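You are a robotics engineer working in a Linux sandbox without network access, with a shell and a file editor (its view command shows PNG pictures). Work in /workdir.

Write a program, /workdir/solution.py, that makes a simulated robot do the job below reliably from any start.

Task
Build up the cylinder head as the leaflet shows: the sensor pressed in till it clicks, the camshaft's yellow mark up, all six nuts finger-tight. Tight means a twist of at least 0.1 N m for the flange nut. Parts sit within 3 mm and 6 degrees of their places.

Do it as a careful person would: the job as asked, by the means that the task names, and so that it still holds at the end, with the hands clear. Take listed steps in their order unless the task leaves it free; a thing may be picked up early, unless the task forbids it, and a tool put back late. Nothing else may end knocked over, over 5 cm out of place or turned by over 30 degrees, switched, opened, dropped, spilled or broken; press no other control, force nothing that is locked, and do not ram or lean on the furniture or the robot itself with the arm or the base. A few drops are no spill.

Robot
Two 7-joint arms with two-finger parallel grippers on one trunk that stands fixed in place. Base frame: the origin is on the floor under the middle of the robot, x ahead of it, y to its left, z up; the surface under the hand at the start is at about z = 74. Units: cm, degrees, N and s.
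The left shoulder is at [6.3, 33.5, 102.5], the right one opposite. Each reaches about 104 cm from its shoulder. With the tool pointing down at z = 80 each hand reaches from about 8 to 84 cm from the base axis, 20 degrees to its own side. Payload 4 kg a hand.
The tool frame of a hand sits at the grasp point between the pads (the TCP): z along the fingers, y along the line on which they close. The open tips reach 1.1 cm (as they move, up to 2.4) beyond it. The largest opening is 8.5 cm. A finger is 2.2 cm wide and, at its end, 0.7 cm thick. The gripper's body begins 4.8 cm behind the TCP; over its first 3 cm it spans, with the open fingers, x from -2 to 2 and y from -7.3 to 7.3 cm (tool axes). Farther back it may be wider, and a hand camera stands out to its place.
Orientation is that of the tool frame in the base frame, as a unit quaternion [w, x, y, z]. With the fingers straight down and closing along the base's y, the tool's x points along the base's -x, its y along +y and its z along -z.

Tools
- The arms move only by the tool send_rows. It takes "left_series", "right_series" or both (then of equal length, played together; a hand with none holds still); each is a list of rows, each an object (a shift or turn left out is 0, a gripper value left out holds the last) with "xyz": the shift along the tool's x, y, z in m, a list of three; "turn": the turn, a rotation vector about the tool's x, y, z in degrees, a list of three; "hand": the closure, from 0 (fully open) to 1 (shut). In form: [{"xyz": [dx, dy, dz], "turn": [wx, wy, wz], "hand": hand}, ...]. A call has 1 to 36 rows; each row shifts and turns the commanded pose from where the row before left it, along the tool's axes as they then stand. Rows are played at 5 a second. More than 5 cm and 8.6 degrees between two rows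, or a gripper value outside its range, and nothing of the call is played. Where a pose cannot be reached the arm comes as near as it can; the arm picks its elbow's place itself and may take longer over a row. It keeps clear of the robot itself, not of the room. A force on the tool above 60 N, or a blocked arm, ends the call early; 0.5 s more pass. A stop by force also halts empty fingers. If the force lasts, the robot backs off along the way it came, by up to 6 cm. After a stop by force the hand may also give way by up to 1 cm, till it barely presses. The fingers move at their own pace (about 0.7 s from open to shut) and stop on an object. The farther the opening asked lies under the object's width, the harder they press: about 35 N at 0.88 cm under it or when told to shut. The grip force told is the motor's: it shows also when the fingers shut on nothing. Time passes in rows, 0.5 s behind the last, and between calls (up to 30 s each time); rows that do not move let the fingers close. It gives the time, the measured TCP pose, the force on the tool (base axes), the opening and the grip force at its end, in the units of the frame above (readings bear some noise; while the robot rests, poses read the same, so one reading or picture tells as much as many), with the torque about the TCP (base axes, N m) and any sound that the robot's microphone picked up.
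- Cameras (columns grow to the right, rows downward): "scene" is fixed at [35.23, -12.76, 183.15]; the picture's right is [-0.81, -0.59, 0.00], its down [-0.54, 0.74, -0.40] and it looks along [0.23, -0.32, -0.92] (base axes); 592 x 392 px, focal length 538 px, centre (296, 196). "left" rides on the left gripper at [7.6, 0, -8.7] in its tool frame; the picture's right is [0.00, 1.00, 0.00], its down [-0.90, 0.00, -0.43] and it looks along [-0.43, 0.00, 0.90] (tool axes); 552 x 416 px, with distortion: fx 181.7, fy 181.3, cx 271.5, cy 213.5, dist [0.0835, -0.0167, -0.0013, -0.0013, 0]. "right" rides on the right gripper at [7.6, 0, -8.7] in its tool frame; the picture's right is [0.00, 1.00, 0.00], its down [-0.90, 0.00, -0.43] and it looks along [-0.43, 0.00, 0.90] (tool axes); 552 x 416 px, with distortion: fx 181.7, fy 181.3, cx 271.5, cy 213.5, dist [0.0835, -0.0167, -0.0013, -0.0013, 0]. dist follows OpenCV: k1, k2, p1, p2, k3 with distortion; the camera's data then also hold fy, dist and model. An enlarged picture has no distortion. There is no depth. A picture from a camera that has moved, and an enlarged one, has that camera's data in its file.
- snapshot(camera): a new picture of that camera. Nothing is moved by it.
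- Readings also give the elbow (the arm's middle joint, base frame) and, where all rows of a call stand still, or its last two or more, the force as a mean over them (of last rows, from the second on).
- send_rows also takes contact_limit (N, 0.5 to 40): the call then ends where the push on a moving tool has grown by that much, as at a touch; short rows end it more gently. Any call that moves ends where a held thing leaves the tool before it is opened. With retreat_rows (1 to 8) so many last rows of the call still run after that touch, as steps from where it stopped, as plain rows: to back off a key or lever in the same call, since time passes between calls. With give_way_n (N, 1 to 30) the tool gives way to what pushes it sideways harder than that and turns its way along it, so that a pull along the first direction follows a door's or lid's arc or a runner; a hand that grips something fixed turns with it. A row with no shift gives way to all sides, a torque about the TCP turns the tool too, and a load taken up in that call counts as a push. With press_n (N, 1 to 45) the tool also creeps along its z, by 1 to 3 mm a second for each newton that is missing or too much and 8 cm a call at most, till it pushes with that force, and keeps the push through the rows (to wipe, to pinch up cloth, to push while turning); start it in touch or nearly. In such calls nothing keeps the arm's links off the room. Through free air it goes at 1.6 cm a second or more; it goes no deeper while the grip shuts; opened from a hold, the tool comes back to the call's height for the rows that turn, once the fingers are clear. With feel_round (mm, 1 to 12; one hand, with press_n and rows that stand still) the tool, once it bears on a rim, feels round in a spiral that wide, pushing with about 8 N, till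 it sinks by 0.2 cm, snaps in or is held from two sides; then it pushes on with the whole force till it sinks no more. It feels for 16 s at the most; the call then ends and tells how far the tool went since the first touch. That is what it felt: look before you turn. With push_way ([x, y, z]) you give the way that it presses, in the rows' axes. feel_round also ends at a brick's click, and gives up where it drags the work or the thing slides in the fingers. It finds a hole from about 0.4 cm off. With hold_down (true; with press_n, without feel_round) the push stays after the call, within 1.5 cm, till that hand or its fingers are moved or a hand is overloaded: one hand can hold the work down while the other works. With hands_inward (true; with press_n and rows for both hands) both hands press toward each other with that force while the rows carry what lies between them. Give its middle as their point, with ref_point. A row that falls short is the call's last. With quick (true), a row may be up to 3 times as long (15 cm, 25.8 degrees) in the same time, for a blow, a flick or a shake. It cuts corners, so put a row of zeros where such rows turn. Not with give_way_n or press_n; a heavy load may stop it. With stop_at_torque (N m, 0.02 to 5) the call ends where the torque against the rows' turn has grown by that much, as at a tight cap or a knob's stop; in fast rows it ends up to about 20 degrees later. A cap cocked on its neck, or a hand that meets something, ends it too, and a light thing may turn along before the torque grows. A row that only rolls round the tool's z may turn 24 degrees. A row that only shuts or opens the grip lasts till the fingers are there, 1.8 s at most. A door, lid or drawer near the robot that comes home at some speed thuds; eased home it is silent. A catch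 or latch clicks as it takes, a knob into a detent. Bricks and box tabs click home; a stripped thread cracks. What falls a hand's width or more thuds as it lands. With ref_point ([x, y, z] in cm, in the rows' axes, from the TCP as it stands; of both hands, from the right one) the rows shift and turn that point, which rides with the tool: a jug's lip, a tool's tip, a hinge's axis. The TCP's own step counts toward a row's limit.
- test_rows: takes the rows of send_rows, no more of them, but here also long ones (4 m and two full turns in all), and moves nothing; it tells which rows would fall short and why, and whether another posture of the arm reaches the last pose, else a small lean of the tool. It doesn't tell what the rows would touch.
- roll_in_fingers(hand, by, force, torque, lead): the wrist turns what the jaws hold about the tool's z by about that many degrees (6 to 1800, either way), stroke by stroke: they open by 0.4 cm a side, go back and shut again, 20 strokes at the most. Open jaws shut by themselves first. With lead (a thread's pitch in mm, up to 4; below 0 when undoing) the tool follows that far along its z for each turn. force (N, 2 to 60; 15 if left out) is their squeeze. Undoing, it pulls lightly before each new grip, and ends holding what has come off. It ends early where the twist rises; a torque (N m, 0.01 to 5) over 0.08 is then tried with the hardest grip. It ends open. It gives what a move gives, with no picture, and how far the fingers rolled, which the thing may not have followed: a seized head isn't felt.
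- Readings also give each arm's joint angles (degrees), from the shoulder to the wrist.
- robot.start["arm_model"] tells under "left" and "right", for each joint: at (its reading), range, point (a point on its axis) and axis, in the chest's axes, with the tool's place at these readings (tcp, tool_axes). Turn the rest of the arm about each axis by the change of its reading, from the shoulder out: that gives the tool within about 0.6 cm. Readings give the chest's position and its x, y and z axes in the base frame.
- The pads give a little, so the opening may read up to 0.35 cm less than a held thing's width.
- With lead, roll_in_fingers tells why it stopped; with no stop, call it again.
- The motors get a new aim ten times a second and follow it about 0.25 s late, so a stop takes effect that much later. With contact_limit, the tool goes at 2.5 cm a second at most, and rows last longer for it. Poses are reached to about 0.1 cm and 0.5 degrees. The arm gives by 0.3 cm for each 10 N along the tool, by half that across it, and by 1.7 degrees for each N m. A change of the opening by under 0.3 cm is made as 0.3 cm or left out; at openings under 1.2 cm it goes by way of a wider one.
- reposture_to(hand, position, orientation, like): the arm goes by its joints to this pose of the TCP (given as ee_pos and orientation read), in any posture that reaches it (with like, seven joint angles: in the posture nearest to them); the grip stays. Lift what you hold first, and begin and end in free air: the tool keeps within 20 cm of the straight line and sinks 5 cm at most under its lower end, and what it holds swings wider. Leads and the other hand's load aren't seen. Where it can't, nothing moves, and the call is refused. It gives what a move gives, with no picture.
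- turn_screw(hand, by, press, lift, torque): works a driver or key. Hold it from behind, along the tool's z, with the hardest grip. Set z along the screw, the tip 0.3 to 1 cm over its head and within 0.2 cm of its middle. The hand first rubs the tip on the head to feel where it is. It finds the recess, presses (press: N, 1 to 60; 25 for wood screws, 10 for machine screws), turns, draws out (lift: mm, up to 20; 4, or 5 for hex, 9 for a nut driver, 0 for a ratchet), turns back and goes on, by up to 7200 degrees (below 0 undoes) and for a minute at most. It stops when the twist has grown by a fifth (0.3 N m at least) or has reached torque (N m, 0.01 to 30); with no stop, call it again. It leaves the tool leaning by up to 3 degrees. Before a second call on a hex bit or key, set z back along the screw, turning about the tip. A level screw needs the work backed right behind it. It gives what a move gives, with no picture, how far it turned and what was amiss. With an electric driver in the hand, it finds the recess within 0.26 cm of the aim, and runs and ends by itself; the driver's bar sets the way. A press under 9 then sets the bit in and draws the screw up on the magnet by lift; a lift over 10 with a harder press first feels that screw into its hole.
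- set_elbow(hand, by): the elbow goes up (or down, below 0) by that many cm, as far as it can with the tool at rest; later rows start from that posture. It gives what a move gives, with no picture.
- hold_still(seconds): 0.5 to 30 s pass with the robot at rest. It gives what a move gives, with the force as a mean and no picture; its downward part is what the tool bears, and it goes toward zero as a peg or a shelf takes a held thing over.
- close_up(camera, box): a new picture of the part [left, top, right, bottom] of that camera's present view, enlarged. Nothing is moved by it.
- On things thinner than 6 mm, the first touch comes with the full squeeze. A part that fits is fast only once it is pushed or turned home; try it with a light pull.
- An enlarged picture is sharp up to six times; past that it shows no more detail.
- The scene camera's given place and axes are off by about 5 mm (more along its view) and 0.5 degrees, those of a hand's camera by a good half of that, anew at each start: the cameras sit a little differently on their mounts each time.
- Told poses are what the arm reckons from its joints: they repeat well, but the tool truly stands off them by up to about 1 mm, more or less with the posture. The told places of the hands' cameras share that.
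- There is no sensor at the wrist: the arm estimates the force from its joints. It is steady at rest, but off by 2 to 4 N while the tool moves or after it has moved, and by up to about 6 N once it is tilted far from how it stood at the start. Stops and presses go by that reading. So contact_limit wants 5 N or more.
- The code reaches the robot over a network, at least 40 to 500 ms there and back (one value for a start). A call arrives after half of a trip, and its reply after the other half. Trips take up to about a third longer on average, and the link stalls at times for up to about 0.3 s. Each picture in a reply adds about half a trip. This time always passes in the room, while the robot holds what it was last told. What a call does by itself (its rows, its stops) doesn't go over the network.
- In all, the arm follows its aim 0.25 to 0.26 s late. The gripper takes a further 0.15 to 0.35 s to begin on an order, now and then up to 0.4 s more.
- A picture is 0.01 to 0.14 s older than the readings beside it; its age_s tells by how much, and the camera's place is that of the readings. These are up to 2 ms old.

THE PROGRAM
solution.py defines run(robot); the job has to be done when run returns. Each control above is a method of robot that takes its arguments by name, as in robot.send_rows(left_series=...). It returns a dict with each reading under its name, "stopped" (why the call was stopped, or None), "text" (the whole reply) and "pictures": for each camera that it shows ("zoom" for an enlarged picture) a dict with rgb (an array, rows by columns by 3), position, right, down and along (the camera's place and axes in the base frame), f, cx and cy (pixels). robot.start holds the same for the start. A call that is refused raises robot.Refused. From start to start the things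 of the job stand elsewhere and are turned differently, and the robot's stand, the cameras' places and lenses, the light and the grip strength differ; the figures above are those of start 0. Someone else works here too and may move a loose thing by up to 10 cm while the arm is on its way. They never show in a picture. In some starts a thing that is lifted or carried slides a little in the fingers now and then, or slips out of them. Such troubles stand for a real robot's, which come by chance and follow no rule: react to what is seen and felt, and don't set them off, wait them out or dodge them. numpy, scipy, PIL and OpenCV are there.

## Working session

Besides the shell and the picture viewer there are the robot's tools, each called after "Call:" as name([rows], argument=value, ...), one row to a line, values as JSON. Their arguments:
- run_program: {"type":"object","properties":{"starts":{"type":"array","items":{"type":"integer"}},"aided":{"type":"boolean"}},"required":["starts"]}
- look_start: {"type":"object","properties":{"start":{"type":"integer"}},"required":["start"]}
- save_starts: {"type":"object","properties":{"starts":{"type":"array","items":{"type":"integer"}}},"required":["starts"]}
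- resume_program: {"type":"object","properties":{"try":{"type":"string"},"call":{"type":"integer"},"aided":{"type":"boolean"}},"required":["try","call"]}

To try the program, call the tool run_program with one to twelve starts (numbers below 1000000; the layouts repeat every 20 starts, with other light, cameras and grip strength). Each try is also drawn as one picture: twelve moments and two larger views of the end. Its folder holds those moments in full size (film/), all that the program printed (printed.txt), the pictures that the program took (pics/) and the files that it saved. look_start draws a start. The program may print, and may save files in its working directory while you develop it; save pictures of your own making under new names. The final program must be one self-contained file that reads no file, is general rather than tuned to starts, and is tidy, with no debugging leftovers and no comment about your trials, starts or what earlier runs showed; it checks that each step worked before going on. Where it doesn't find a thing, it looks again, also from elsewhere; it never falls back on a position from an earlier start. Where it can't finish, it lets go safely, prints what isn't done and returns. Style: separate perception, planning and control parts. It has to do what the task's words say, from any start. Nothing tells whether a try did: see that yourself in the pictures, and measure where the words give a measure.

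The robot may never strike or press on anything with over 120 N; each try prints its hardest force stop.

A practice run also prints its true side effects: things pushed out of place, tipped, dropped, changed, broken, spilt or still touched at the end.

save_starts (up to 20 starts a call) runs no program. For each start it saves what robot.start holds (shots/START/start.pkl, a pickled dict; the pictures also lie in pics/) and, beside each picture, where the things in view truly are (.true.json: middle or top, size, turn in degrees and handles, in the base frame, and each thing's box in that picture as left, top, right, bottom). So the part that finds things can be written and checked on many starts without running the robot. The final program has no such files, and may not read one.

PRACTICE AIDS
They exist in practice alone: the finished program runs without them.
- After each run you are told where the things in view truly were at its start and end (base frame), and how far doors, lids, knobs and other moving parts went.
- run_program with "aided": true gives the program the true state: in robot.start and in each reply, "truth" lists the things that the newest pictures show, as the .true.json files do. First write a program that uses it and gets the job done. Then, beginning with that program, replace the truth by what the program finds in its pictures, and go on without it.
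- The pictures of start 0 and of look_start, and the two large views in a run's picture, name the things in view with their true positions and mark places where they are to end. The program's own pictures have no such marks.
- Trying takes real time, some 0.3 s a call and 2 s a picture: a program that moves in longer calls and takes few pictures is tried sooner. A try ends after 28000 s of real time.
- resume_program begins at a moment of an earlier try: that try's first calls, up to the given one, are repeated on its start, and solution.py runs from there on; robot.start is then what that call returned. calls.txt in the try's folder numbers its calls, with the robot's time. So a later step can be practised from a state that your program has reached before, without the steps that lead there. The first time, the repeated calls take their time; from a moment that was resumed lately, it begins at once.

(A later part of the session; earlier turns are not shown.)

```bash
cd /workdir && cat src/25_scene.py src/27_checks.py src/15_kinds.py
```

```text
# ======================================================================================
# Perception: the things on the bench
# ======================================================================================

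BENCH_HEIGHT = 74.0
LEAST_SUPPORT, FAIR_SUPPORT, GOOD_SUPPORT = 0.38, 0.49, 0.58
TIPPINGS = np.array([turn(Y, pitch) @ turn(X, roll) for pitch in range(-20, 21, 2) for roll in range(-20, 21, 2)])


def camera_pose(picture):
    axes = np.array([picture["right"], picture["down"], picture["along"]]).T
    return pose_of(Rotation.from_matrix(axes).as_matrix(), picture["position"])


def swivelled(kind, pose, yaws):
    """The pose, turned by each yaw about the upright through the thing's middle."""
    middle = shift(*carry(pose, kind.middle))
    return [middle @ turn(Z, yaw) @ inverse(middle) @ pose for yaw in yaws]


def distinct(matches, count, apart=(3, 40)):
    """The best matches whose poses differ by more than that distance or angle."""
    kept = []
    for match in sorted(matches, key=lambda match: -match[0]):
        if len(kept) < count and all(np.any(np.array(gap_between(match[1], other[1])) > apart) for other in kept):
            kept.append(match)
    return kept


def bench_points(view, level):
    """The points of the bench's top that the view shows bare."""
    return view.at_height(view.bare[view.rays(view.bare)[:, 2] < -0.2], level)


def inside(outline, point):
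    """How far the point lies inside a convex outline on the bench."""
    return cv2.pointPolygonTest(outline, (float(point[0]), float(point[1])), True)


def find_large(view, kind, spots, yaws, fits_in):
    """Finds a large thing that stands near one of the spots, turned by one of yaws(spot)."""
    gains = gains_over(view, np.where(view.blocked, UNKNOWN, BENCH))
    matches = [match_colours(view, gains, kind.body, [moved(turn(Z, yaw), spot) for yaw in yaws(spot)], 9)[0]
               for spot in spots]
    things = [Thing(kind, np.eye(4), 0.0)]
    for _, pose in distinct([match for match in matches if fits_in(match[1])], 6, (4, 15)):
        for _ in range(2):
            _, pose = match_colours(view, gains, kind.body, swivelled(kind, pose, range(-8, 9, 2)), 3, 80)[0]
        fit = fit_edges(view, kind.body, pose, pose, (0.7, 0.7, 0.4, 0.1, 0.1, 2))
        things.append(Thing(kind, fit.pose, fit.support))
    return max(things, key=lambda thing: thing.support)


def find_head(view):
    """The head, which stands on the bench and faces the robot; None where it is not seen."""
    points = bench_points(view, BENCH_HEIGHT)
    points = points[np.hypot(*points[:, :2].T) < 125]
    if len(points) < 100:
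        return None
    bench = cv2.convexHull(np.float32(points[:, :2]))
    spots = [np.array([x, y, BENCH_HEIGHT]) for x in range(0, 106, 13) for y in range(-91, 92, 13)
             if inside(bench, (x, y)) > 0 and np.hypot(x, y) < 105]
    head = find_large(view, HEAD, spots, lambda spot: heading(spot) - 90 + np.arange(-72, 73, 12),
                      lambda pose: inside(bench, pose[:3, 3]) > 5)
    return head if head.support > 0.5 else None


def find_leaflet(view, head):
    """The leaflet, which stands behind the head and faces it; None where it is not seen."""
    spots = carry(head.pose, [(x, y, 0) for x in range(-26, 27, 13) for y in (22, 35)])
    leaflet = find_large(view, LEAFLET, spots, lambda spot: heading(head.pose[:3, 0]) + np.arange(-30, 31, 10),
                         lambda pose: True)
    return leaflet if leaflet.support > 0.5 else None


def is_tipped(pose):
    return np.abs(pose[2, :3]).max() < np.cos(np.radians(1.5))


def stands_out(view, gains, thing):
    """Whether the thing's silhouette differs from the background; of a standing adjuster, its top."""
    body = thing.body
    if thing.kind is ADJUSTER and thing.pose[2, 2] > 0.9:
        body = body.only([-2, -1])
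    region = view.mask(body)
    judged = region & gains.any(0)
    return judged.sum() > 0.35 * region.sum() and np.mean(gains[UNKNOWN, judged] > 1) > 0.6


def rule_out(thing, other):
    """Whether the two cannot both be there."""
    if thing.kind is other.kind and thing.kind not in SMALL_KINDS:
        return True
    apart = np.linalg.norm(thing.middle - other.middle)
    return apart < 1.0 or (apart < thing.kind.radius + other.kind.radius and (
        thing.body.contains(other.skin, -0.25).any() or other.body.contains(thing.skin, -0.25).any()))


def marked_roll(view, pose):
    """The camshaft's pose, rolled so that its mark falls where the view shows yellow and its cams on edges."""
    red, green, blue = cv2.split(np.float32(view.rgb) + 6)
    yellow = np.float32((green > 2.1 * blue) & (green > 0.65 * red))
    yellow = cv2.GaussianBlur(yellow, (0, 0), 0.3 * view.scale(pose[:3, 3]))
    mark = CAMSHAFT.body.only(CAMSHAFT.body.materials == BRASS)
    rolled = [pose @ turn(X, roll) for roll in sorted(range(-180, 180, 4), key=abs)]
    matches = distinct([(yellow[view.mask(mark.at(pose))].sum(), pose) for pose in rolled], 2, (3, 50))
    fits = [fit_edges(view, CAMSHAFT.body, pose, pose, (0.1, 0.1, 0.1, 5, 0.3, 0.3), coarse=False)
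            for score, pose in matches if score >= 0.5 * matches[0][0]]
    return max(fits, key=lambda fit: fit.support).pose


class Scene:
    """What is known of the bench: the fixtures, the loose parts and those that are fitted."""

    def __init__(self, head):
        self.head, self.fixtures = head, [head]
        self.loose, self.fitted, self.clutter = [], [], []
        self.flat = Relief(head.pose @ shift(-80, -40), 0.1, np.full((900, 1650), self.level, np.float32))
        self.bare = Relief(self.flat.frame, 1.0, np.zeros((90, 165), np.uint8))
        self.bench = np.float32(carry(head.pose, lifted(rectangle(both(20), both(10)), 0, 2))[:, :2])
        self.lay_ground()

    @property
    def level(self):
        return self.head.pose[2, 3]

    def lay_ground(self):
        """Maps the tops of all that stays in place. Beyond the bench's sides and back it puts walls."""
        ground = self.flat.raised_by(*(thing.body for thing in self.fixtures))
        self.footing = ground.widened(-0.2)
        corners = np.int32(ground.cells(lifted(self.bench, self.level, 2)))
        free = cv2.fillConvexPoly(np.zeros(ground.heights.shape, np.uint8), corners, 1)
        free[:int(ground.cells(carry(self.head.pose, -7 * Y))[1]), corners[:, 0].min():corners[:, 0].max()] = 1
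        self.ground = ground.raised_by(*self.clutter)
        np.maximum(self.ground.heights, self.level + 14, out=self.ground.heights, where=free == 0)

    def things(self, but=None):
        return [thing for thing in (*self.fixtures, *self.fitted, *self.loose) if thing is not but]

    def screen(self, but=None):
        return join(*(thing.body for thing in self.things(but)))

    def one(self, kind):
        return next((thing for thing in self.things() if thing.kind is kind), None)

    def lacks(self, seats):
        """Whether fewer loose parts of some kind are known than there are empty seats for them."""
        needed = Counter(seat.kind for seat in seats if not seat.thing)
        return bool(needed - Counter(thing.kind for thing in self.loose if thing.support > FAIR_SUPPORT))

    def candidates(self, kind):
        """The loose parts of that kind; but only those in the head, if there are any, as they are in the way."""
        loose = [thing for thing in self.loose if thing.kind is kind]
        return [thing for thing in loose if thing.middle[2] > self.level + DECK and kind is not CAMSHAFT] or loose

    def inland(self, points):
        """How far each point lies inside the bench's known outline."""
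        sides = unit(np.roll(self.bench, -1, 0) - self.bench)[:, ::-1] * [-1, 1]
        return (points[..., :2] @ sides.T - np.sum(sides * self.bench, 1)).min(-1)

    def note_bench(self, view, doubt=0):
        """Adds what the view shows bare to what is known of the bench's top, but for a rim of doubt."""
        seen, cells = 0 * self.bare.heights, np.int32(np.round(self.bare.cells(bench_points(view, self.level))))
        cells = cells[np.all((cells >= 0) & (cells < seen.shape[::-1]), 1)]
        seen[cells[:, 1], cells[:, 0]] = 1
        self.bare.heights |= cv2.erode(cv2.morphologyEx(seen, cv2.MORPH_CLOSE, disc(2)), disc(doubt))
        for whole in blobs(cv2.morphologyEx(self.bare.heights, cv2.MORPH_CLOSE, disc(2)), 100)[:1]:
            self.bench = cv2.convexHull(np.float32(np.vstack([self.bare.points(whole)[:, :2], self.bench])))[:, 0]

    def gains(self, view, known):
        """The colour gains over the flat tops of the bench and of these things."""
        rows, columns = np.mgrid[2:view.size[1]:4, 2:view.size[0]:4]
        inland = cv2.resize(self.inland(view.at_height(np.dstack([columns, rows]), self.level)), tuple(view.size))
        on_bench = np.uint8(inland > 3)
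        if len(view.bare):
            cv2.fillConvexPoly(on_bench, cv2.convexHull(np.int32(view.bare)), 1)
        background = np.uint8(np.where(on_bench & (inland > -1), BENCH, UNKNOWN))
        view.paint(background, join(*(thing.body for thing in known)))
        plain = np.uint8(np.isin(background, (BENCH, WOOD, PLATE)) & ~view.blocked)
        background[cv2.erode(plain, disc(1 + 0.08 * view.scale_at_height(self.level))) == 0] = UNKNOWN
        return gains_over(view, background)

    def resting_poses(self, view, kind, pose):
        """The poses near that one, seen at the same place, in which the thing may rest."""
        def along_ray(pose, rise):
            middle = carry(pose, kind.middle)
            return moved(pose, view.at_height(view.project(middle), middle[2] + rise) - middle)

        def dropped(pose, tippings):
            for _ in range(3):
                middle = shift(*carry(pose, kind.middle))
                tipped = middle @ tippings @ inverse(middle) @ pose
                gaps = self.footing.clearance(tipped, kind.skin)
                best = np.argmax(gaps - 0.3 * np.sqrt(1 - np.minimum(tippings[:, 2, 2], 1)))
                if abs(gaps[best]) < 0.1:
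                    overhangs = self.ground.clearance([middle], [0 * Z])[0] > 0.4 + np.ptp(carry(pose, kind.skin)[:, 2]) / 2
                    return [] if overhangs and len(tippings) == 1 else [along_ray(tipped[best], -gaps[best])]
                pose = along_ray(pose, -gaps[best])
            return []

        lowest = carry(pose, kind.skin)[:, 2].min()
        on_bench = along_ray(pose, self.level - lowest)
        if kind in WOODEN_KINDS:
            return [on_bench]
        poses = [resting for start in (on_bench, along_ray(on_bench, PLATE_TOP), pose)
                 for tippings in (np.eye(4)[None], TIPPINGS)[kind is CAMSHAFT:] for resting in dropped(start, tippings)]
        return [pose for _, pose in distinct([(-index, pose) for index, pose in enumerate(poses)], 3, (0.3, 3))]

    def settle(self, view, kind, pose, leeway, screen, coarse=True):
        """Fits the thing to the view's edges; a tipped thing is free to tip further."""
        frame = moved(turn(Z, heading(pose[:3, 0])), carry(pose, kind.middle))
        tipping = (0.15, 3, 3) if is_tipped(pose) else (0.01, 0.02, 0.02)
        swivel = 15 if kind is NUT and coarse else leeway * 30 / kind.radius
        if kind is CAMSHAFT:
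            rough = fit_edges(view, kind.body, pose, frame, (2 * leeway, leeway, 0.15, 0.01, 1, 1), screen, coarse)
            pose, tipping, coarse = marked_roll(view, rough.pose), (0.15, 5, 1), False
            frame = moved(frame, carry(pose, kind.middle) - frame[:3, 3])
        fit = fit_edges(view, kind.body, pose, frame, (leeway, leeway, *tipping, swivel), screen, coarse)
        return Thing(kind, fit.pose, fit.support, fit.samples)

    def recognise(self, view, gains, kinds, patch):
        """The thing of one of these kinds that best explains a patch of the picture, or None."""
        screen = join(*(thing.body for thing in self.fixtures))
        ray = unit(view.rays(patch[len(patch) // 2]))
        enter, leave = screen.crossings([view.eye], [ray])
        level = max([self.level, *(view.eye[2] + ray[2] * enter[leave > enter])]) if kinds[0].radius < 4 else self.level
        spot = view.at_height(patch.mean(0), level + 0.8) - 0.8 * Z
        size = np.linalg.norm(patch - patch.mean(0), axis=1).max() / view.scale(spot)
        matches = []
        for kind in [kind for kind in kinds if kind.radius < 4 * size]:
            reach = abs(size - kind.radius) + 0.15 * kind.radius + 0.5
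            for rest, like in kind.rests:
                poses = [kind.laid(rest, yaw, spot) for yaw in range(0, 360 // like, 15 if kind.radius < 5 else 6)]
                found = match_colours(view, gains, kind.body, poses, reach, 22 + 2 * kind.radius)
                matches += [(*match, kind) for match in distinct(found, 2)]
        matches.sort(key=lambda match: -match[0])
        rivals = []
        for score, pose, kind in matches[:6]:
            if score < max(0.6 * matches[0][0], 0.25 * kind.radius ** 2):
                continue
            _, pose = match_colours(view, gains, kind.body, swivelled(kind, pose, range(-6, 7, 3)), 0.5, 70)[0]
            for resting in self.resting_poses(view, kind, pose):
                thing = self.settle(view, kind, resting, 0.12 + 0.015 * kind.radius, screen)
                if thing.support > LEAST_SUPPORT and stands_out(view, gains, thing):
                    rivals.append((thing, 0.7 * score / matches[0][0] - 0.03 * is_tipped(resting) - 0.2 * (resting[2, 2] < -0.5)))
        most = max([20, *(thing.evidence for thing, _ in rivals)])
        return max(rivals, key=lambda rival: rival[1] + 0.5 * rival[0].evidence / most, default=[None])[0]

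    def shows(self, view, thing):
        """Whether the view shows enough of the thing to judge by."""
        points = thing.skin[np.linspace(0, len(thing.kind.skin) - 1, 60, dtype=int)]
        points = points[view.holds(view.project(points))]
        column, row = np.int32(view.project(points)).T
        points = points[~view.blocked[row, column]]
        if len(points) < {CAMSHAFT: 58, **dict.fromkeys(WOODEN_KINDS, 40)}.get(thing.kind, 52):
            return False
        enter, leave = self.head.body.crossings(points, unit(view.eye - points), 0.1)
        return np.sum(~np.any(leave > np.maximum(enter, 0), 1)) > 35

    def observe(self, view, kinds, afresh=None):
        """Brings the beliefs about things of these kinds in line with the view."""
        beliefs, doubted = self.fixtures if kinds is WOODEN_KINDS else self.loose, []
        for thing in [thing for thing in beliefs if thing.kind in kinds and self.shows(view, thing)]:
            again = self.settle(view, thing.kind, thing.pose, 0.1, self.screen(but=thing), False)
            if again.support < max(GOOD_SUPPORT, thing.support - 0.1) or thing is afresh:
                beliefs.remove(thing)
                doubted.append(thing)
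            thing.support, thing.samples = again.support, again.samples
            thing.pose = again.pose if again.support > GOOD_SUPPORT else thing.pose
        gains = self.gains(view, self.things() if kinds is SMALL_KINDS else self.fixtures)
        scale = view.scale_at_height(self.level)
        odd = np.uint8(gains[WOOD if kinds is WOODEN_KINDS else UNKNOWN] > 1.2)
        odd = cv2.morphologyEx(odd, cv2.MORPH_CLOSE, disc(1))
        regions = [view.mask(thing.body) & gains.any(0) for thing in doubted]
        doubted = [thing for thing, region in zip(doubted, regions)
                   if thing.support > GOOD_SUPPORT or odd[region].sum() >= 0.15 * region.sum()]
        while True:
            wanted = [kind for kind in kinds if kind in SMALL_KINDS or not self.one(kind)]
            solid = cv2.morphologyEx(odd, cv2.MORPH_OPEN, disc(0.3 * scale))
            patches = wanted and blobs(solid, 0.5 * (scale * min(kind.radius for kind in wanted) ** 0.7) ** 2)
            if not patches:
                break
            thing = self.recognise(view, gains, wanted, patches[0])
            covered = thing and view.mask(thing.body, 0.2 * scale)
            if thing and np.any(solid[covered]) and self.shows(view, thing):
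                rivals = [thing, *(other for other in beliefs + doubted if rule_out(thing, other))]
                beliefs[:], doubted = ([other for other in some if other not in rivals] for some in (beliefs, doubted))
                beliefs.append(max(rivals, key=lambda rival: rival.evidence))
                gains[:, covered], odd[covered] = 0, 0
            else:
                odd[patches[0][:, 1], patches[0][:, 0]] = 0
        beliefs += doubted

    def unexplained(self, view, thickness):
        """The patches of the view, at least so thick, that nothing known explains, as points on the bench."""
        odd = np.uint8(self.gains(view, self.things())[UNKNOWN] > 1.2)
        odd = cv2.morphologyEx(odd, cv2.MORPH_OPEN, disc(thickness / 2 * view.scale_at_height(self.level)))
        return [view.at_height(patch, self.level) for patch in blobs(odd, 12)]

    def note_clutter(self, view):
        """Takes every bulky thing that is not known for a tall obstacle."""
        for patch in self.unexplained(view, 4.5):
            corners = cv2.boxPoints(cv2.minAreaRect(np.float32(patch[:, :2])))
            self.clutter.append(prism("dark", corners, self.level, self.level + 24))

    def relief(self):
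        """The tops of everything, in coarse cells."""
        return self.ground.raised_by(*(thing.body for thing in (*self.fitted, *self.loose))).coarser(4)

    def relief_around(self, kind, pose):
        """In fine cells, the tops that fingers have to mind at a part in that pose."""
        middle = carry(pose, kind.middle)
        others = [thing.body for thing in (*self.fitted, *self.loose) if thing.kind is not kind
                  or (kind is not CAMSHAFT and np.linalg.norm(thing.middle - middle) > 0.8)]
        return self.ground.around(middle, 13 + kind.radius).raised_by(*others).hollowed(kind.body.at(pose))


# ======================================================================================
# Perception: the head from close by, and the parts in the hand and in their seats
# ======================================================================================

def head_near(view, scene, point, leeway, screen=None):
    """The head's pose as the view shows it near that point."""
    frame = pose_of(scene.head.pose[:3, :3], point)
    screens = [thing.body for thing in (*scene.fitted, *scene.loose)] + ([screen] if screen else [])
    return fit_edges(view, HEAD.body, scene.head.pose, frame, (leeway, leeway, 0.03, 0.02, 0.02, 2 * leeway),
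                     join(*screens) if screens else None, leeway > 0.1)


def view_error(view, scene, point, screen=None):
    """How far off its place the view shows the head near that point."""
    fit = head_near(view, scene, point, 0.1, screen)
    if fit.support < 0.7:
        fit = max(fit, head_near(view, scene, point, 0.2, screen), key=lambda fit: fit.support)
    return (carry(fit.pose @ inverse(scene.head.pose), point) - point) * (fit.support > FAIR_SUPPORT)


def lying_pose(view, scene, thing):
    """Fits a loose part anew, from close by. It gives None where it is no longer there."""
    frame = shift(*thing.middle)
    fit = fit_edges(view, thing.kind.body, thing.pose, frame,
                    (0.12, 0.12, 0.005, 0.05, 0.05, 4 / thing.kind.radius), scene.screen(but=thing))
    if fit.samples < 30:
        return thing.pose
    return fit.pose if fit.support > LEAST_SUPPORT else None


def held_pose(view, tool, load):
    """Fits the part between the pads, and tells whether it has slid along them or swivelled on them."""
    contact = tool @ shift(z=1.6) @ turn(Y, angle_about(Y, Z, -tool[2, :3]))
    swivel, roll = 8 / max(1.0, load.kind.radius / 3), 5 if load.kind is CAMSHAFT else 0.7
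    steady, free = (fit_edges(view, load.kind.body, tool @ load.pose, contact, spread) for spread in (
        (0.06, 0.04, 0.02, 0.7, 0.15 * load.kind.radius, 0.7), (0.25, 0.04, 0.4, roll, swivel, roll)))
    fit = free if free.support > steady.support + 0.1 else steady
    held = Thing(load.kind, inverse(tool) @ fit.pose, fit.support)
    return held, fit is free or np.linalg.norm(held.middle - load.middle) > 0.16 + 0.06 * load.kind.radius


def seated_pose(view, scene, thing):
    """Fits a part that has been put into its seat: first as if it sat well, then more freely."""
    kind, screen = thing.kind, scene.screen(but=thing)
    body = kind.body.outlined_above(0.05) if kind is CAP else kind.body     # no seam shows between it and its tower
    pose = marked_roll(view, thing.pose) if kind is CAMSHAFT else thing.pose
    swing = 2 / kind.radius
    tight = np.array([0.04, 0.04, 0.15, 2 if kind is CAMSHAFT else swing, swing, 8 if kind is NUT else swing])
    well, loosely = (fit_edges(view, body, pose, pose @ shift(*kind.middle), spread, screen)
                     for spread in (tight, np.maximum(tight, [0.4, 0.4, 0.6, *[8 * swing] * 3])))
    fit = loosely if loosely.support > well.support + 0.12 else well
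    return Thing(kind, fit.pose, fit.support)


# --- What the program knows about each kind of thing.

@dataclass
class Pinch:
    """Two opposite faces of a part. The frame lies midway, with its y across them."""
    frame: np.ndarray
    width: float
    half: tuple             # how far the faces reach along the frame's x and z
    sweep: float = 360.0    # the leans about its y that differ from each other


@dataclass(eq=False)
class Kind:
    name: str
    body: Body
    middle: tuple           # centre of mass
    turns: int              # into how many equal steps a turn about its z leaves it alike
    rests: list             # the ways in which it can lie on a flat top, each with its like turns
    pinches: tuple = ()
    play: float = 0.7       # how far the fingers have to open to be free of it
    mass: float = 0.0       # kg, where it matters

    @cached_property
    def skin(self):
        return self.body.skin(0.5)

    @cached_property
    def radius(self):
        return np.linalg.norm(self.skin - self.middle, axis=1).max()

    def laid(self, rest, yaw, spot):
        """Its pose when it lies in that way, with its middle over the spot."""
        pose = turn(Z, yaw) @ rest @ shift(*-np.array(self.middle))
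        return moved(pose, np.add(spot, [0, 0, -carry(pose, self.body.points)[:, 2].min()]))


UPRIGHT, OVERTURNED, ON_SIDE, ENDWAYS = np.eye(4), turn(Y, 180), turn(Y, 90), turn(X, 90)
ANY_TURN = 16

ADJUSTER = Kind("lash adjuster", adjuster_body(), (0, 0, 1.7), ANY_TURN,
                [(UPRIGHT, ANY_TURN), (ON_SIDE, 1)],
                [Pinch(shift(z=1.5), 1.2, (0, 1.35), 181), Pinch(shift(z=3.16), 0.9, (0, 0.26), 181),
                 Pinch(shift(z=1.85) @ ENDWAYS, 3.5, (0.2, 0.2), 20)])
FOLLOWER = Kind("roller follower", follower_body(), (0, -0.1, 0.65), 1,
                [(UPRIGHT, 1), (ON_SIDE, 1), (turn(Y, -90), 1), (OVERTURNED @ turn(X, -7), 1)],
                [Pinch(shift(z=0.6) @ turn(Z, 90), 1.4, (2.9, 0.6)), Pinch(shift(z=0.4), 5.86, (0.7, 0.4)),
                 Pinch(shift(z=0.86) @ ENDWAYS, 1.72, (0.46, 0))])
SENSOR = Kind("sensor", sensor_body(), (0, 0, 1.0), ANY_TURN,
              [(UPRIGHT, ANY_TURN), (ON_SIDE, 1)],
              [Pinch(shift(z=1.25), 1.87, (0, 1.2), 181), Pinch(shift(z=0.97) @ ENDWAYS, 5.18, (0.4, 0.4), 20)])
CAMSHAFT = Kind("camshaft", camshaft_body(), (-2.5, 0, 0), 1, [(UPRIGHT, 1)], play=2.0, mass=0.7)
CAP = Kind("bearing cap", cap_body(), (0, 0, 1.0), 2, [(UPRIGHT, 2), (ON_SIDE, 1), (OVERTURNED, 2)],
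           [Pinch(shift(z=0.9) @ turn(Z, 90), 1.8, (3.3, 0.9), 181), Pinch(shift(z=0.9), 6.6, (0.9, 0.9), 181)])
NUT = Kind("flange nut", nut_body(), (0, 0, 0.5), 6, [(UPRIGHT, 6), (OVERTURNED, 6), (turn(X, -101), 1)],
           [Pinch(shift(z=0.65), 1.3, (0.35, 0.45), 181), Pinch(shift(z=0.1) @ turn(Z, 90), 1.69, (0.1, 0.1), 181)])
SMALL_KINDS = (ADJUSTER, FOLLOWER, SENSOR, CAP, NUT)

HEAD = Kind("cylinder head", head_body(), (0, 0, 0), 1, [(UPRIGHT, 1)])
LEAFLET = Kind("leaflet", leaflet_body(), (0, 0, 0), 1, [(UPRIGHT, 1)])
TRAY = Kind("tray", tray_body(), (0, 0, 0), 1, [(UPRIGHT, 1)])
REST = Kind("camshaft rest", rest_body(), (0, 0, 0), 2, [(UPRIGHT, 2)])
BLOCK = Kind("block", block_body(), (0, 0, 0), 4, [(UPRIGHT, 4)])
WOODEN_KINDS = (TRAY, REST, BLOCK)


@dataclass(eq=False)
class Thing:
    kind: Kind
    pose: np.ndarray
    support: float = 1.0    # the share of its outline that the last picture bore out
    samples: int = 0        # how much of its outline that picture showed

    @property
    def evidence(self):
        """How much more of its outline lay on edges than chance would have it."""
        return self.samples * (self.support - 0.35)

    @property
    def body(self):
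        return self.kind.body.at(self.pose)

    @property
    def middle(self):
        return carry(self.pose, self.kind.middle)

    @property
    def skin(self):
        return carry(self.pose, self.kind.skin)
```

```bash
cd /workdir && cat src/20_pictures.py src/00_geometry.py
```

```text
# ======================================================================================
# Perception: pictures, colours and edges
# ======================================================================================

# For each material some typical looks: their share, then the mean and the spread of
# log(red / green), log(green / blue) and log(brightness), each less that of the bare bench.
LOOKS = {
    "bench": [(0.80, 0.01, 0.01, -0.03, 0.04, 0.03, 0.13),
              (0.15, -0.08, -0.03, 0.16, 0.04, 0.03, 0.14),
              (0.05, -0.04, -0.03, -0.44, 0.06, 0.04, 0.22)],
    "wood": [(0.43, -0.31, 0.18, 0.59, 0.04, 0.04, 0.14),
             (0.38, -0.23, 0.25, 0.19, 0.04, 0.05, 0.25),
             (0.18, -0.10, 0.29, -0.46, 0.06, 0.11, 0.26)],
    "plate": [(0.51, -0.77, -0.36, -0.12, 0.06, 0.03, 0.19),
              (0.29, -0.64, -0.29, -0.01, 0.05, 0.03, 0.19),
              (0.20, -0.69, -0.31, -0.81, 0.06, 0.035, 0.33)],
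    "alloy": [(0.74, -0.49, -0.14, 0.66, 0.04, 0.03, 0.27),
              (0.17, -0.41, -0.11, -0.12, 0.08, 0.05, 0.32),
              (0.08, -0.21, -0.01, -0.53, 0.09, 0.09, 0.48)],
    "steel": [(0.54, -0.46, -0.15, 0.58, 0.06, 0.04, 0.32),
              (0.31, -0.15, -0.06, -0.24, 0.08, 0.04, 0.19),
              (0.15, 0.06, 0.02, -0.64, 0.07, 0.04, 0.21)],
    "dark": [(0.43, -0.50, -0.21, -0.11, 0.05, 0.04, 0.38),
             (0.41, -0.39, -0.15, -0.83, 0.09, 0.04, 0.37),
             (0.16, -0.15, -0.08, -1.15, 0.11, 0.07, 0.39)],
    "brass": [(0.44, -0.29, 0.76, 0.03, 0.06, 0.46, 0.29),
              (0.32, -0.15, 0.63, -0.60, 0.09, 0.30, 0.40),
              (0.24, -0.41, 0.26, 0.61, 0.06, 0.16, 0.27)],
    "blue": [(0.53, -0.97, -0.75, -0.19, 0.08, 0.04, 0.20),
             (0.47, -0.73, -0.63, -0.10, 0.12, 0.07, 0.37)],
    "paper": [(0.84, -0.49, -0.11, 0.82, 0.03, 0.03, 0.19),
              (0.16, -0.40, -0.12, -0.10, 0.26, 0.13, 0.30)],
}
BENCH, WOOD, PLATE, ALLOY, STEEL, DARK, BRASS, BLUE, PAPER, UNKNOWN = range(len(MATERIALS) + 1)
ANY_LOOK = -1.4             # the log density of a colour about which nothing is known
EDGE_BINS = 8
BEVEL = 0.02                # how far off its place an edge may appear


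class View:
    """A picture without distortion, with the camera's pose and what stands in its way."""

    def __init__(self, picture, pose, screen=None):
        self.rgb, self.pose, self.screen = picture["rgb"], pose, screen
        self.focal = picture["f"]
        self.centre = np.array([picture["cx"], picture["cy"]]) - 0.5
        self.size = np.array(self.rgb.shape[1::-1])

    @property
    def eye(self):
        return self.pose[:3, 3]

    def project(self, points):
        local = carry(inverse(self.pose), points)
        return local[..., :2] / np.maximum(local[..., 2:], 0.5) * self.focal + self.centre

    def rays(self, pixels):
        flat = (np.asarray(pixels, float) - self.centre) / self.focal
        return np.concatenate([flat, np.ones_like(flat[..., :1])], -1) @ self.pose[:3, :3].T

    def at_height(self, pixels, height):
        rays = self.rays(pixels)
        return self.eye + rays * (height - self.eye[2]) / np.minimum(rays[..., 2:], -0.05)

    def scale(self, point):
        """Pixels for each cm at that point."""
        return self.focal / max(carry(inverse(self.pose), point)[2], 0.5)

    def scale_at_height(self, height):
        return self.scale(self.at_height(self.size / 2, height))

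    def holds(self, pixels, border=4):
        return np.all((pixels > border) & (pixels < self.size - 1 - border), -1)

    def paint(self, canvas, body, origin=(0, 0), zoom=1.0, value=None):
        """Draws the body's prisms, the far ones first, each with its material's number."""
        pixels = np.clip((self.project(body.corners) - origin + 0.5) * zoom - 0.5, -5000, 5000)
        pixels = np.int32(pixels * 16)
        for index in np.argsort(-np.linalg.norm(body.corners.mean(1) - self.eye, axis=1)):
            cv2.fillConvexPoly(canvas, cv2.convexHull(pixels[index]),
                               int(body.materials[index] if value is None else value), cv2.LINE_8, 4)
        return canvas

    def mask(self, body, grow=0):
        mask = self.paint(np.zeros(self.size[::-1], np.uint8), body, value=1)
        return cv2.dilate(mask, disc(grow)) > 0

    @cached_property
    def blocked(self):
        return self.mask(self.screen, 6) if self.screen else np.zeros(self.size[::-1], bool)

    @cached_property
    def looks(self):
        """The log density of each pixel's colour under each material, and last under none."""
        logs = np.log(cv2.GaussianBlur(np.float32(self.rgb), (0, 0), 0.7) + 6)
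        red, green, blue = cv2.split(logs)
        channels = np.array([red - green, green - blue, (red + green + blue) / 3])
        hue, warmth, light = some = channels[:, ::4, ::4]
        reddish = (hue > 0.35) & (hue > warmth + 0.18)
        bench = np.median(some[:, reddish], 1) if reddish.mean() > 0.03 else (0.55, 0.22, np.median(light) - 0.4)
        channels -= np.float32(bench)[:, None, None]
        layers = []
        for material in MATERIALS:
            density = np.full(red.shape, 0.03 * np.exp(ANY_LOOK), np.float32)
            for share, *look in LOOKS[material]:
                misfit = sum(((value - mean) / spread) ** 2 for value, mean, spread
                             in zip(channels, look[:3], look[3:]))
                density += np.exp(-np.minimum(misfit, 40) / 2) * float(share / 15.75 / np.prod(look[3:]))
            layers.append(np.log(density))
        return np.array([*layers, np.full(red.shape, ANY_LOOK, np.float32)])

    @cached_property
    def bare(self):
        """Some of the pixels in the larger patches of the bench's colour."""
        alike = self.looks[BENCH] > np.delete(self.looks, [BENCH, STEEL], 0).max(0)
        patches = blobs(cv2.morphologyEx(np.uint8(alike), cv2.MORPH_OPEN, disc(3)), 1500)
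        return np.vstack([np.zeros((0, 2), int), *(patch[::3] for patch in patches)])

    @cached_property
    def smooth(self):
        return cv2.GaussianBlur(np.sqrt(np.float32(self.rgb)), (0, 0), 0.8)

    @cached_property
    def slopes(self):
        """The gradient of the colour that changes most, and the weakest that counts as an edge."""
        dx, dy = (cv2.Sobel(self.smooth, cv2.CV_32F, *order, scale=1 / 8) for order in ((1, 0), (0, 1)))
        strongest = np.argmax(dx ** 2 + dy ** 2, 2)[..., None]
        dx, dy = (np.take_along_axis(d, strongest, 2)[..., 0] for d in (dx, dy))
        return dx, dy, max(0.07, 3.2 * np.percentile(np.hypot(dx, dy), 30))

    @cached_property
    def edge_distances(self):
        """For each direction of an edge, how far the nearest such edge is from each pixel."""
        dx, dy, least = self.slopes
        edges = cv2.Canny(np.int16(dx * 1000), np.int16(dy * 1000), 800 * least, 1300 * least,
                          L2gradient=True) > 0
        rows, columns = np.nonzero(edges)
        bins = np.arctan2(dy[edges], dx[edges]) / np.pi * EDGE_BINS
        elsewhere = np.ones((EDGE_BINS, *edges.shape), np.uint8)
        elsewhere[:, rows, columns] = np.abs(wrapped(bins - np.arange(EDGE_BINS)[:, None], EDGE_BINS)) > 1.15
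        return np.array([cv2.distanceTransform(layer, cv2.DIST_L2, 3) for layer in elsewhere])

    def edge_distance(self, columns, rows, normals):
        bins = np.int32(np.round(np.arctan2(normals[:, 1], normals[:, 0]) / np.pi * EDGE_BINS)) % EDGE_BINS
        width, height = np.int32(self.size)
        columns, rows = np.int32(columns + 0.5).clip(0, width - 1), np.int32(rows + 0.5).clip(0, height - 1)
        return self.edge_distances.take((bins * height + rows) * width + columns)

    def nearest_edges(self, pixels, normals, reach):
        """How far along each normal the best edge lies, and how much it can be trusted."""
        steps = np.arange(-reach - 2, reach + 3)
        across = pixels[:, None] + steps[:, None] * normals[:, None]
        tangents = normals[:, None, ::-1] * [1, -1]
        profile = sum(cv2.remap(self.smooth, np.float32(across + side * tangents), None, cv2.INTER_LINEAR)
                      for side in (-1.2, 0, 1.2)) / 3
        slope = np.linalg.norm(profile[:, 2:] - profile[:, :-2], axis=2) / 2
        before, middle, after = slope[:, :-2], slope[:, 1:-1], slope[:, 2:]
        peaks = (middle >= before) & (middle > after) & (middle > self.slopes[2])
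        merit = peaks * np.sqrt(middle) * np.exp(-(steps[2:-2] / reach) ** 2)
        best = np.arange(len(pixels)), merit.argmax(1)
        bend = np.minimum(before[best] - 2 * middle[best] + after[best], -1e-6)
        return (steps[2:-2][best[1]] + (before[best] - after[best]) / bend / 2,
                peaks[best] * np.minimum(middle[best] / 0.4, 1))


@dataclass
class Fit:
    pose: np.ndarray
    support: float = 0.0    # the share of the visible outline that lies on edges
    samples: int = 0


def outline_in(view, outline):
    """Where the outline's samples are, in space and in the picture, and their normals there."""
    points, tangents = outline[:, :3], outline[:, 3:6]
    points = points + outline[:, 6:7] * unit(np.cross(tangents, points - view.eye))
    pixels = view.project(points)
    return points, pixels, unit(view.project(points + 0.01 * tangents) - pixels)[:, ::-1] * [1, -1]


def visible_outline(view, body, screens):
    """Which samples of the placed body's outline the view shows."""
    points, pixels, _ = outline_in(view, body.outline)
    back = unit(view.eye - points)
    shown = view.holds(pixels) & (np.abs(np.sum(back * body.outline[:, 3:6], 1)) < 0.97)
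    for other, shrink in ((body, 0.02), *((screen, 0.0) for screen in screens if screen)):
        if not shown.any():
            break
        corners = view.project(other.corners)
        other = other.only(np.all((corners.max(1) > pixels[shown].min(0))
                                  & (corners.min(1) < pixels[shown].max(0)), 1))
        if len(other.planes):
            enter, leave = other.crossings(points[shown], back[shown], shrink)
            shown[shown] = ~np.any(leave > np.maximum(enter, 0.05 + body.outline[shown, 7:]), 1)
    return shown


def fit_edges(view, body, pose, frame, spread, screen=None, coarse=True):
    """Moves the body so that its outline falls on the picture's edges.

    It is free to shift along and to turn about the frame's axes by about the six spreads. As its
    edges are bevelled, it may also look a little smaller or larger than it is.
    """
    centre = body.outline[:, :3].mean(0)
    spread = np.r_[spread, BEVEL / np.linalg.norm(body.outline[:, :3].std(0))]
    step, chance = np.zeros(7), np.random.default_rng(0)

    def posed():
        return frame @ nudge((step * spread)[:6]) @ inverse(frame) @ pose

    def linearised(shown):
        outline, middle = body.at(posed()).outline[shown], carry(posed(), centre)
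        outline[:, :3] += step[6] * spread[6] * (outline[:, :3] - middle)
        outline[:, 6] *= 1 + step[6] * spread[6]
        points, pixels, normals = outline_in(view, outline)
        axes = frame[:3, :3].T
        motions = [*axes, *(np.radians(np.cross(axis, points - frame[:3, 3])) for axis in axes), points - middle]
        flow = np.stack([view.project(points + 0.01 * motion) - pixels for motion in motions], -1)
        return pixels, normals, flow * 100 * spread

    for stage in ("coarse", "coarse", 3, 2, 2)[0 if coarse else 2:]:
        if stage != 2:
            shown = visible_outline(view, body.at(posed()), (view.screen, screen))
            if shown.sum() < 15:
                return Fit(pose)
            scale = view.scale(carry(posed(), body.outline[shown, :3].mean(0)))
        pixels, normals, flow = linearised(shown)
        if stage == "coarse":
            some = chance.permutation(len(pixels))[:250]
            step[:6] += best_guess(view, pixels[some], normals[some], flow[some, :, :6], step[:6], chance)
            continue
        offsets, trust = view.nearest_edges(pixels, normals, stage + int(scale / 50))
        rates, change = np.einsum("ni,nik->nk", normals, flow), np.zeros(7)
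        for _ in range(6):
            weights = trust / (1 + ((rates @ change - offsets) / (0.3 * stage + scale / 200)) ** 2) ** 2
            change = np.linalg.solve(rates.T @ (rates * weights[:, None]) + np.eye(7),
                                     rates.T @ (weights * offsets) - step)
        step += change
    pixels, normals, _ = linearised(shown)
    near = view.edge_distance(*pixels.T, normals) <= max(1.0, 0.035 * scale)
    return Fit(posed(), near.mean(), len(near))


def best_guess(view, pixels, normals, flow, step, chance):
    """The change, among random ones that narrow round by round, that best meets the edges."""
    mean, root = np.zeros(6), np.eye(6)
    for _ in range(7):
        guesses = mean + chance.standard_normal((300, 6)) @ root.T
        guesses[0] = mean
        slack = max(1.0, 0.4 * np.sqrt(np.mean((flow @ root) ** 2) * 6))
        distance = view.edge_distance(
            *(np.float32(pixels[:, axis] + guesses @ flow[:, axis].T) for axis in (0, 1)), normals)
        merit = np.mean(1 / (1 + (distance / slack) ** 2), 1) - 0.002 * np.sum((step + guesses) ** 2, 1)
        best = guesses[np.argsort(-merit)[:24]]
        mean, root = best.mean(0), np.linalg.cholesky(0.8 * np.cov(best.T) + 0.15 * root @ root.T)
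    return best[0]


def gains_over(view, background):
    """How much better each material explains each pixel than the background that is expected.

    The last layer tells how far the background fails to explain it. Where nothing is
    expected, all layers are zero.
    """
    expected = np.full(background.shape, -np.inf, np.float32)
    for material in (BENCH, WOOD, PLATE):
        near = cv2.dilate(np.uint8(background == material), disc(2)) > 0
        np.maximum(expected, view.looks[material], out=expected, where=near)
    gains = np.clip(view.looks - np.maximum(expected, ANY_LOOK), -1.8, 3)
    gains[UNKNOWN] = np.clip(ANY_LOOK - expected, 0, 3)
    gains[STEEL] = np.maximum(gains[STEEL], -0.3)                   # it mirrors the background
    gains[WOOD] = np.maximum(gains[WOOD], gains[UNKNOWN] - 3)       # other things may lie on it
    return gains * (background != UNKNOWN)


def match_colours(view, gains, body, poses, reach, detail=30):
    """Slides the body, in each of the poses, over the picture by up to reach cm.

    It gives the best place of each as (score, pose), the best first. The score counts the
    colour gain inside the body, less what is unexplained just round it, in cm2.
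    """
    middle = carry(poses[0], body.points).mean(0)
    scale, centre = view.scale(middle), view.project(middle)
    half = max(np.abs(view.project(carry(pose, body.points)) - centre).max() for pose in poses)
    zoom = min(1.0, detail / 2 / half)
    inner, slide = int(half * zoom) + 4, int(np.ceil(reach * scale * zoom))
    origin = centre + 0.5 - (inner + 0.5) / zoom
    layers = [*np.unique(body.materials), UNKNOWN]
    corner, finer = centre - (inner + slide + 0.25) / zoom, 2 * (2 * (inner + slide) + 1)
    window = np.array([cv2.resize(
        cv2.warpAffine(gains[layer], np.c_[np.eye(2) / zoom / 2, corner], (finer, finer),
                       flags=cv2.INTER_LINEAR | cv2.WARP_INVERSE_MAP),
        None, fx=0.5, fy=0.5, interpolation=cv2.INTER_AREA) for layer in layers])
    templates = []
    for pose in poses:
        labels = view.paint(np.full((2 * inner + 1,) * 2, UNKNOWN, np.uint8), body.at(pose), origin, zoom)
        template = np.float32(labels == np.array(layers)[:, None, None])
        template[-1] = -0.5 * (cv2.erode(template[-1], disc(1)) - cv2.erode(template[-1], disc(3)))
        templates.append(template)
    shape = (fft.next_fast_len(finer // 2, True),) * 2
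    spectra = fft.rfft2(window, shape) * fft.rfft2(templates, shape).conj()
    found = []
    for pose, scores in zip(poses, fft.irfft2(spectra.sum(1), shape)[:, :2 * slide + 1, :2 * slide + 1]):
        _, score, _, place = cv2.minMaxLoc(scores)
        offset = view.at_height(centre + (np.array(place) - slide) / zoom, middle[2]) - middle
        found.append((score / (scale * zoom) ** 2, moved(pose, offset)))
    return sorted(found, key=lambda match: -match[0])


def blobs(mask, least):
    """The pixels (column, row) of each patch of the mask with at least that many, largest first."""
    count, labels, stats, _ = cv2.connectedComponentsWithStats(np.uint8(mask))
    order = sorted(range(1, count), key=lambda index: -stats[index, cv2.CC_STAT_AREA])
    return [np.argwhere(labels == index)[:, ::-1] for index in order
            if stats[index, cv2.CC_STAT_AREA] >= least]


def true_mount(picture, mount):
    """The camera's pose on the tool, from a picture of the open fingers; None if they are not made out."""
    marks, view, fit = gripper_marks(), View(picture, mount), Fit(np.eye(4))
    for ahead in (0, -0.6, 0.6, -1.2, 1.2):
        pose = shift(*ahead * mount[:3, 2])
        for size in (1.0, 0.5, 0.3):
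            trial = fit_edges(view, marks, pose, mount, size * np.array([0.3, 0.3, 0.3, 0.5, 0.5, 0.5]))
            pose, fit = trial.pose, max(fit, trial, key=lambda fit: fit.support)
    return inverse(fit.pose) @ mount if fit.support > 0.7 else None
"""Builds up a cylinder head: lash adjusters, roller followers, sensor, camshaft, caps, nuts.

Units are cm, degrees, N and s. Poses are 4 x 4 matrices.
The file has five parts: geometry, models, perception, planning and control.
"""
from collections import Counter
from copy import copy
from dataclasses import dataclass
from functools import cached_property, lru_cache
from itertools import product

import cv2
import numpy as np
from scipy import fft
from scipy.spatial.transform import Rotation

# ======================================================================================
# Geometry
# ======================================================================================

X, Y, Z = np.eye(3)


def unit(v):
    v = np.asarray(v, float)
    return v / (np.linalg.norm(v, axis=-1, keepdims=True) + 1e-12)


def pose_of(rotation=np.eye(3), position=(0, 0, 0)):
    pose = np.eye(4)
    pose[:3, :3], pose[:3, 3] = rotation, position
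    return pose


def shift(x=0.0, y=0.0, z=0.0):
    return pose_of(position=(x, y, z))


def turn(axis, angle):
    return pose_of(cv2.Rodrigues(unit(axis) * np.radians(angle))[0])


def nudge(step):
    """The pose made of a shift step[:3] and a rotation vector step[3:]."""
    return pose_of(cv2.Rodrigues(np.radians(np.asarray(step[3:], float)))[0], step[:3])


def inverse(pose):
    back = pose[:3, :3].T
    return pose_of(back, -back @ pose[:3, 3])


def carry(pose, points):
    return np.asarray(points, float) @ pose[:3, :3].T + pose[:3, 3]


def moved(pose, offset):
    """The pose shifted by an offset that is given in the outer frame."""
    return pose_of(pose[:3, :3], pose[:3, 3] + offset)


def step_between(a, b):
    """Shift and rotation vector that lead from pose a to pose b, in a's axes."""
    change = inverse(a) @ b
    return np.r_[change[:3, 3], Rotation.from_matrix(change[:3, :3]).as_rotvec(degrees=True)]


def gap_between(a, b):
    """Distance and angle between two poses."""
    step = step_between(a, b)
    return np.linalg.norm(step[:3]), np.linalg.norm(step[3:])


def angle_between(a, b):
    return np.degrees(np.arccos(np.clip(np.sum(unit(a) * unit(b), -1), -1, 1)))


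def angle_about(axis, a, b):
    """The signed angle from a to b, seen along the axis."""
    a, b = a - axis * (a @ axis), b - axis * (b @ axis)
    return np.degrees(np.arctan2(np.linalg.det([a, b, axis]), a @ b))


def aligning(a, b):
    """The smallest rotation that turns direction a into direction b."""
    axis = np.cross(a, b)
    if np.linalg.norm(axis) < 1e-9:
        axis = np.cross(a, X if abs(unit(a)[0]) < 0.9 else Y)
    return turn(axis, angle_between(a, b))


def wrapped(angle, period=360.0):
    return (angle + period / 2) % period - period / 2


def heading(direction):
    return np.degrees(np.arctan2(direction[1], direction[0]))


def pointing_down(position, yaw):
    """The tool pose with the fingers straight down and the camera on the side of yaw."""
    return moved(turn(Z, yaw) @ turn(X, 180), position)
```

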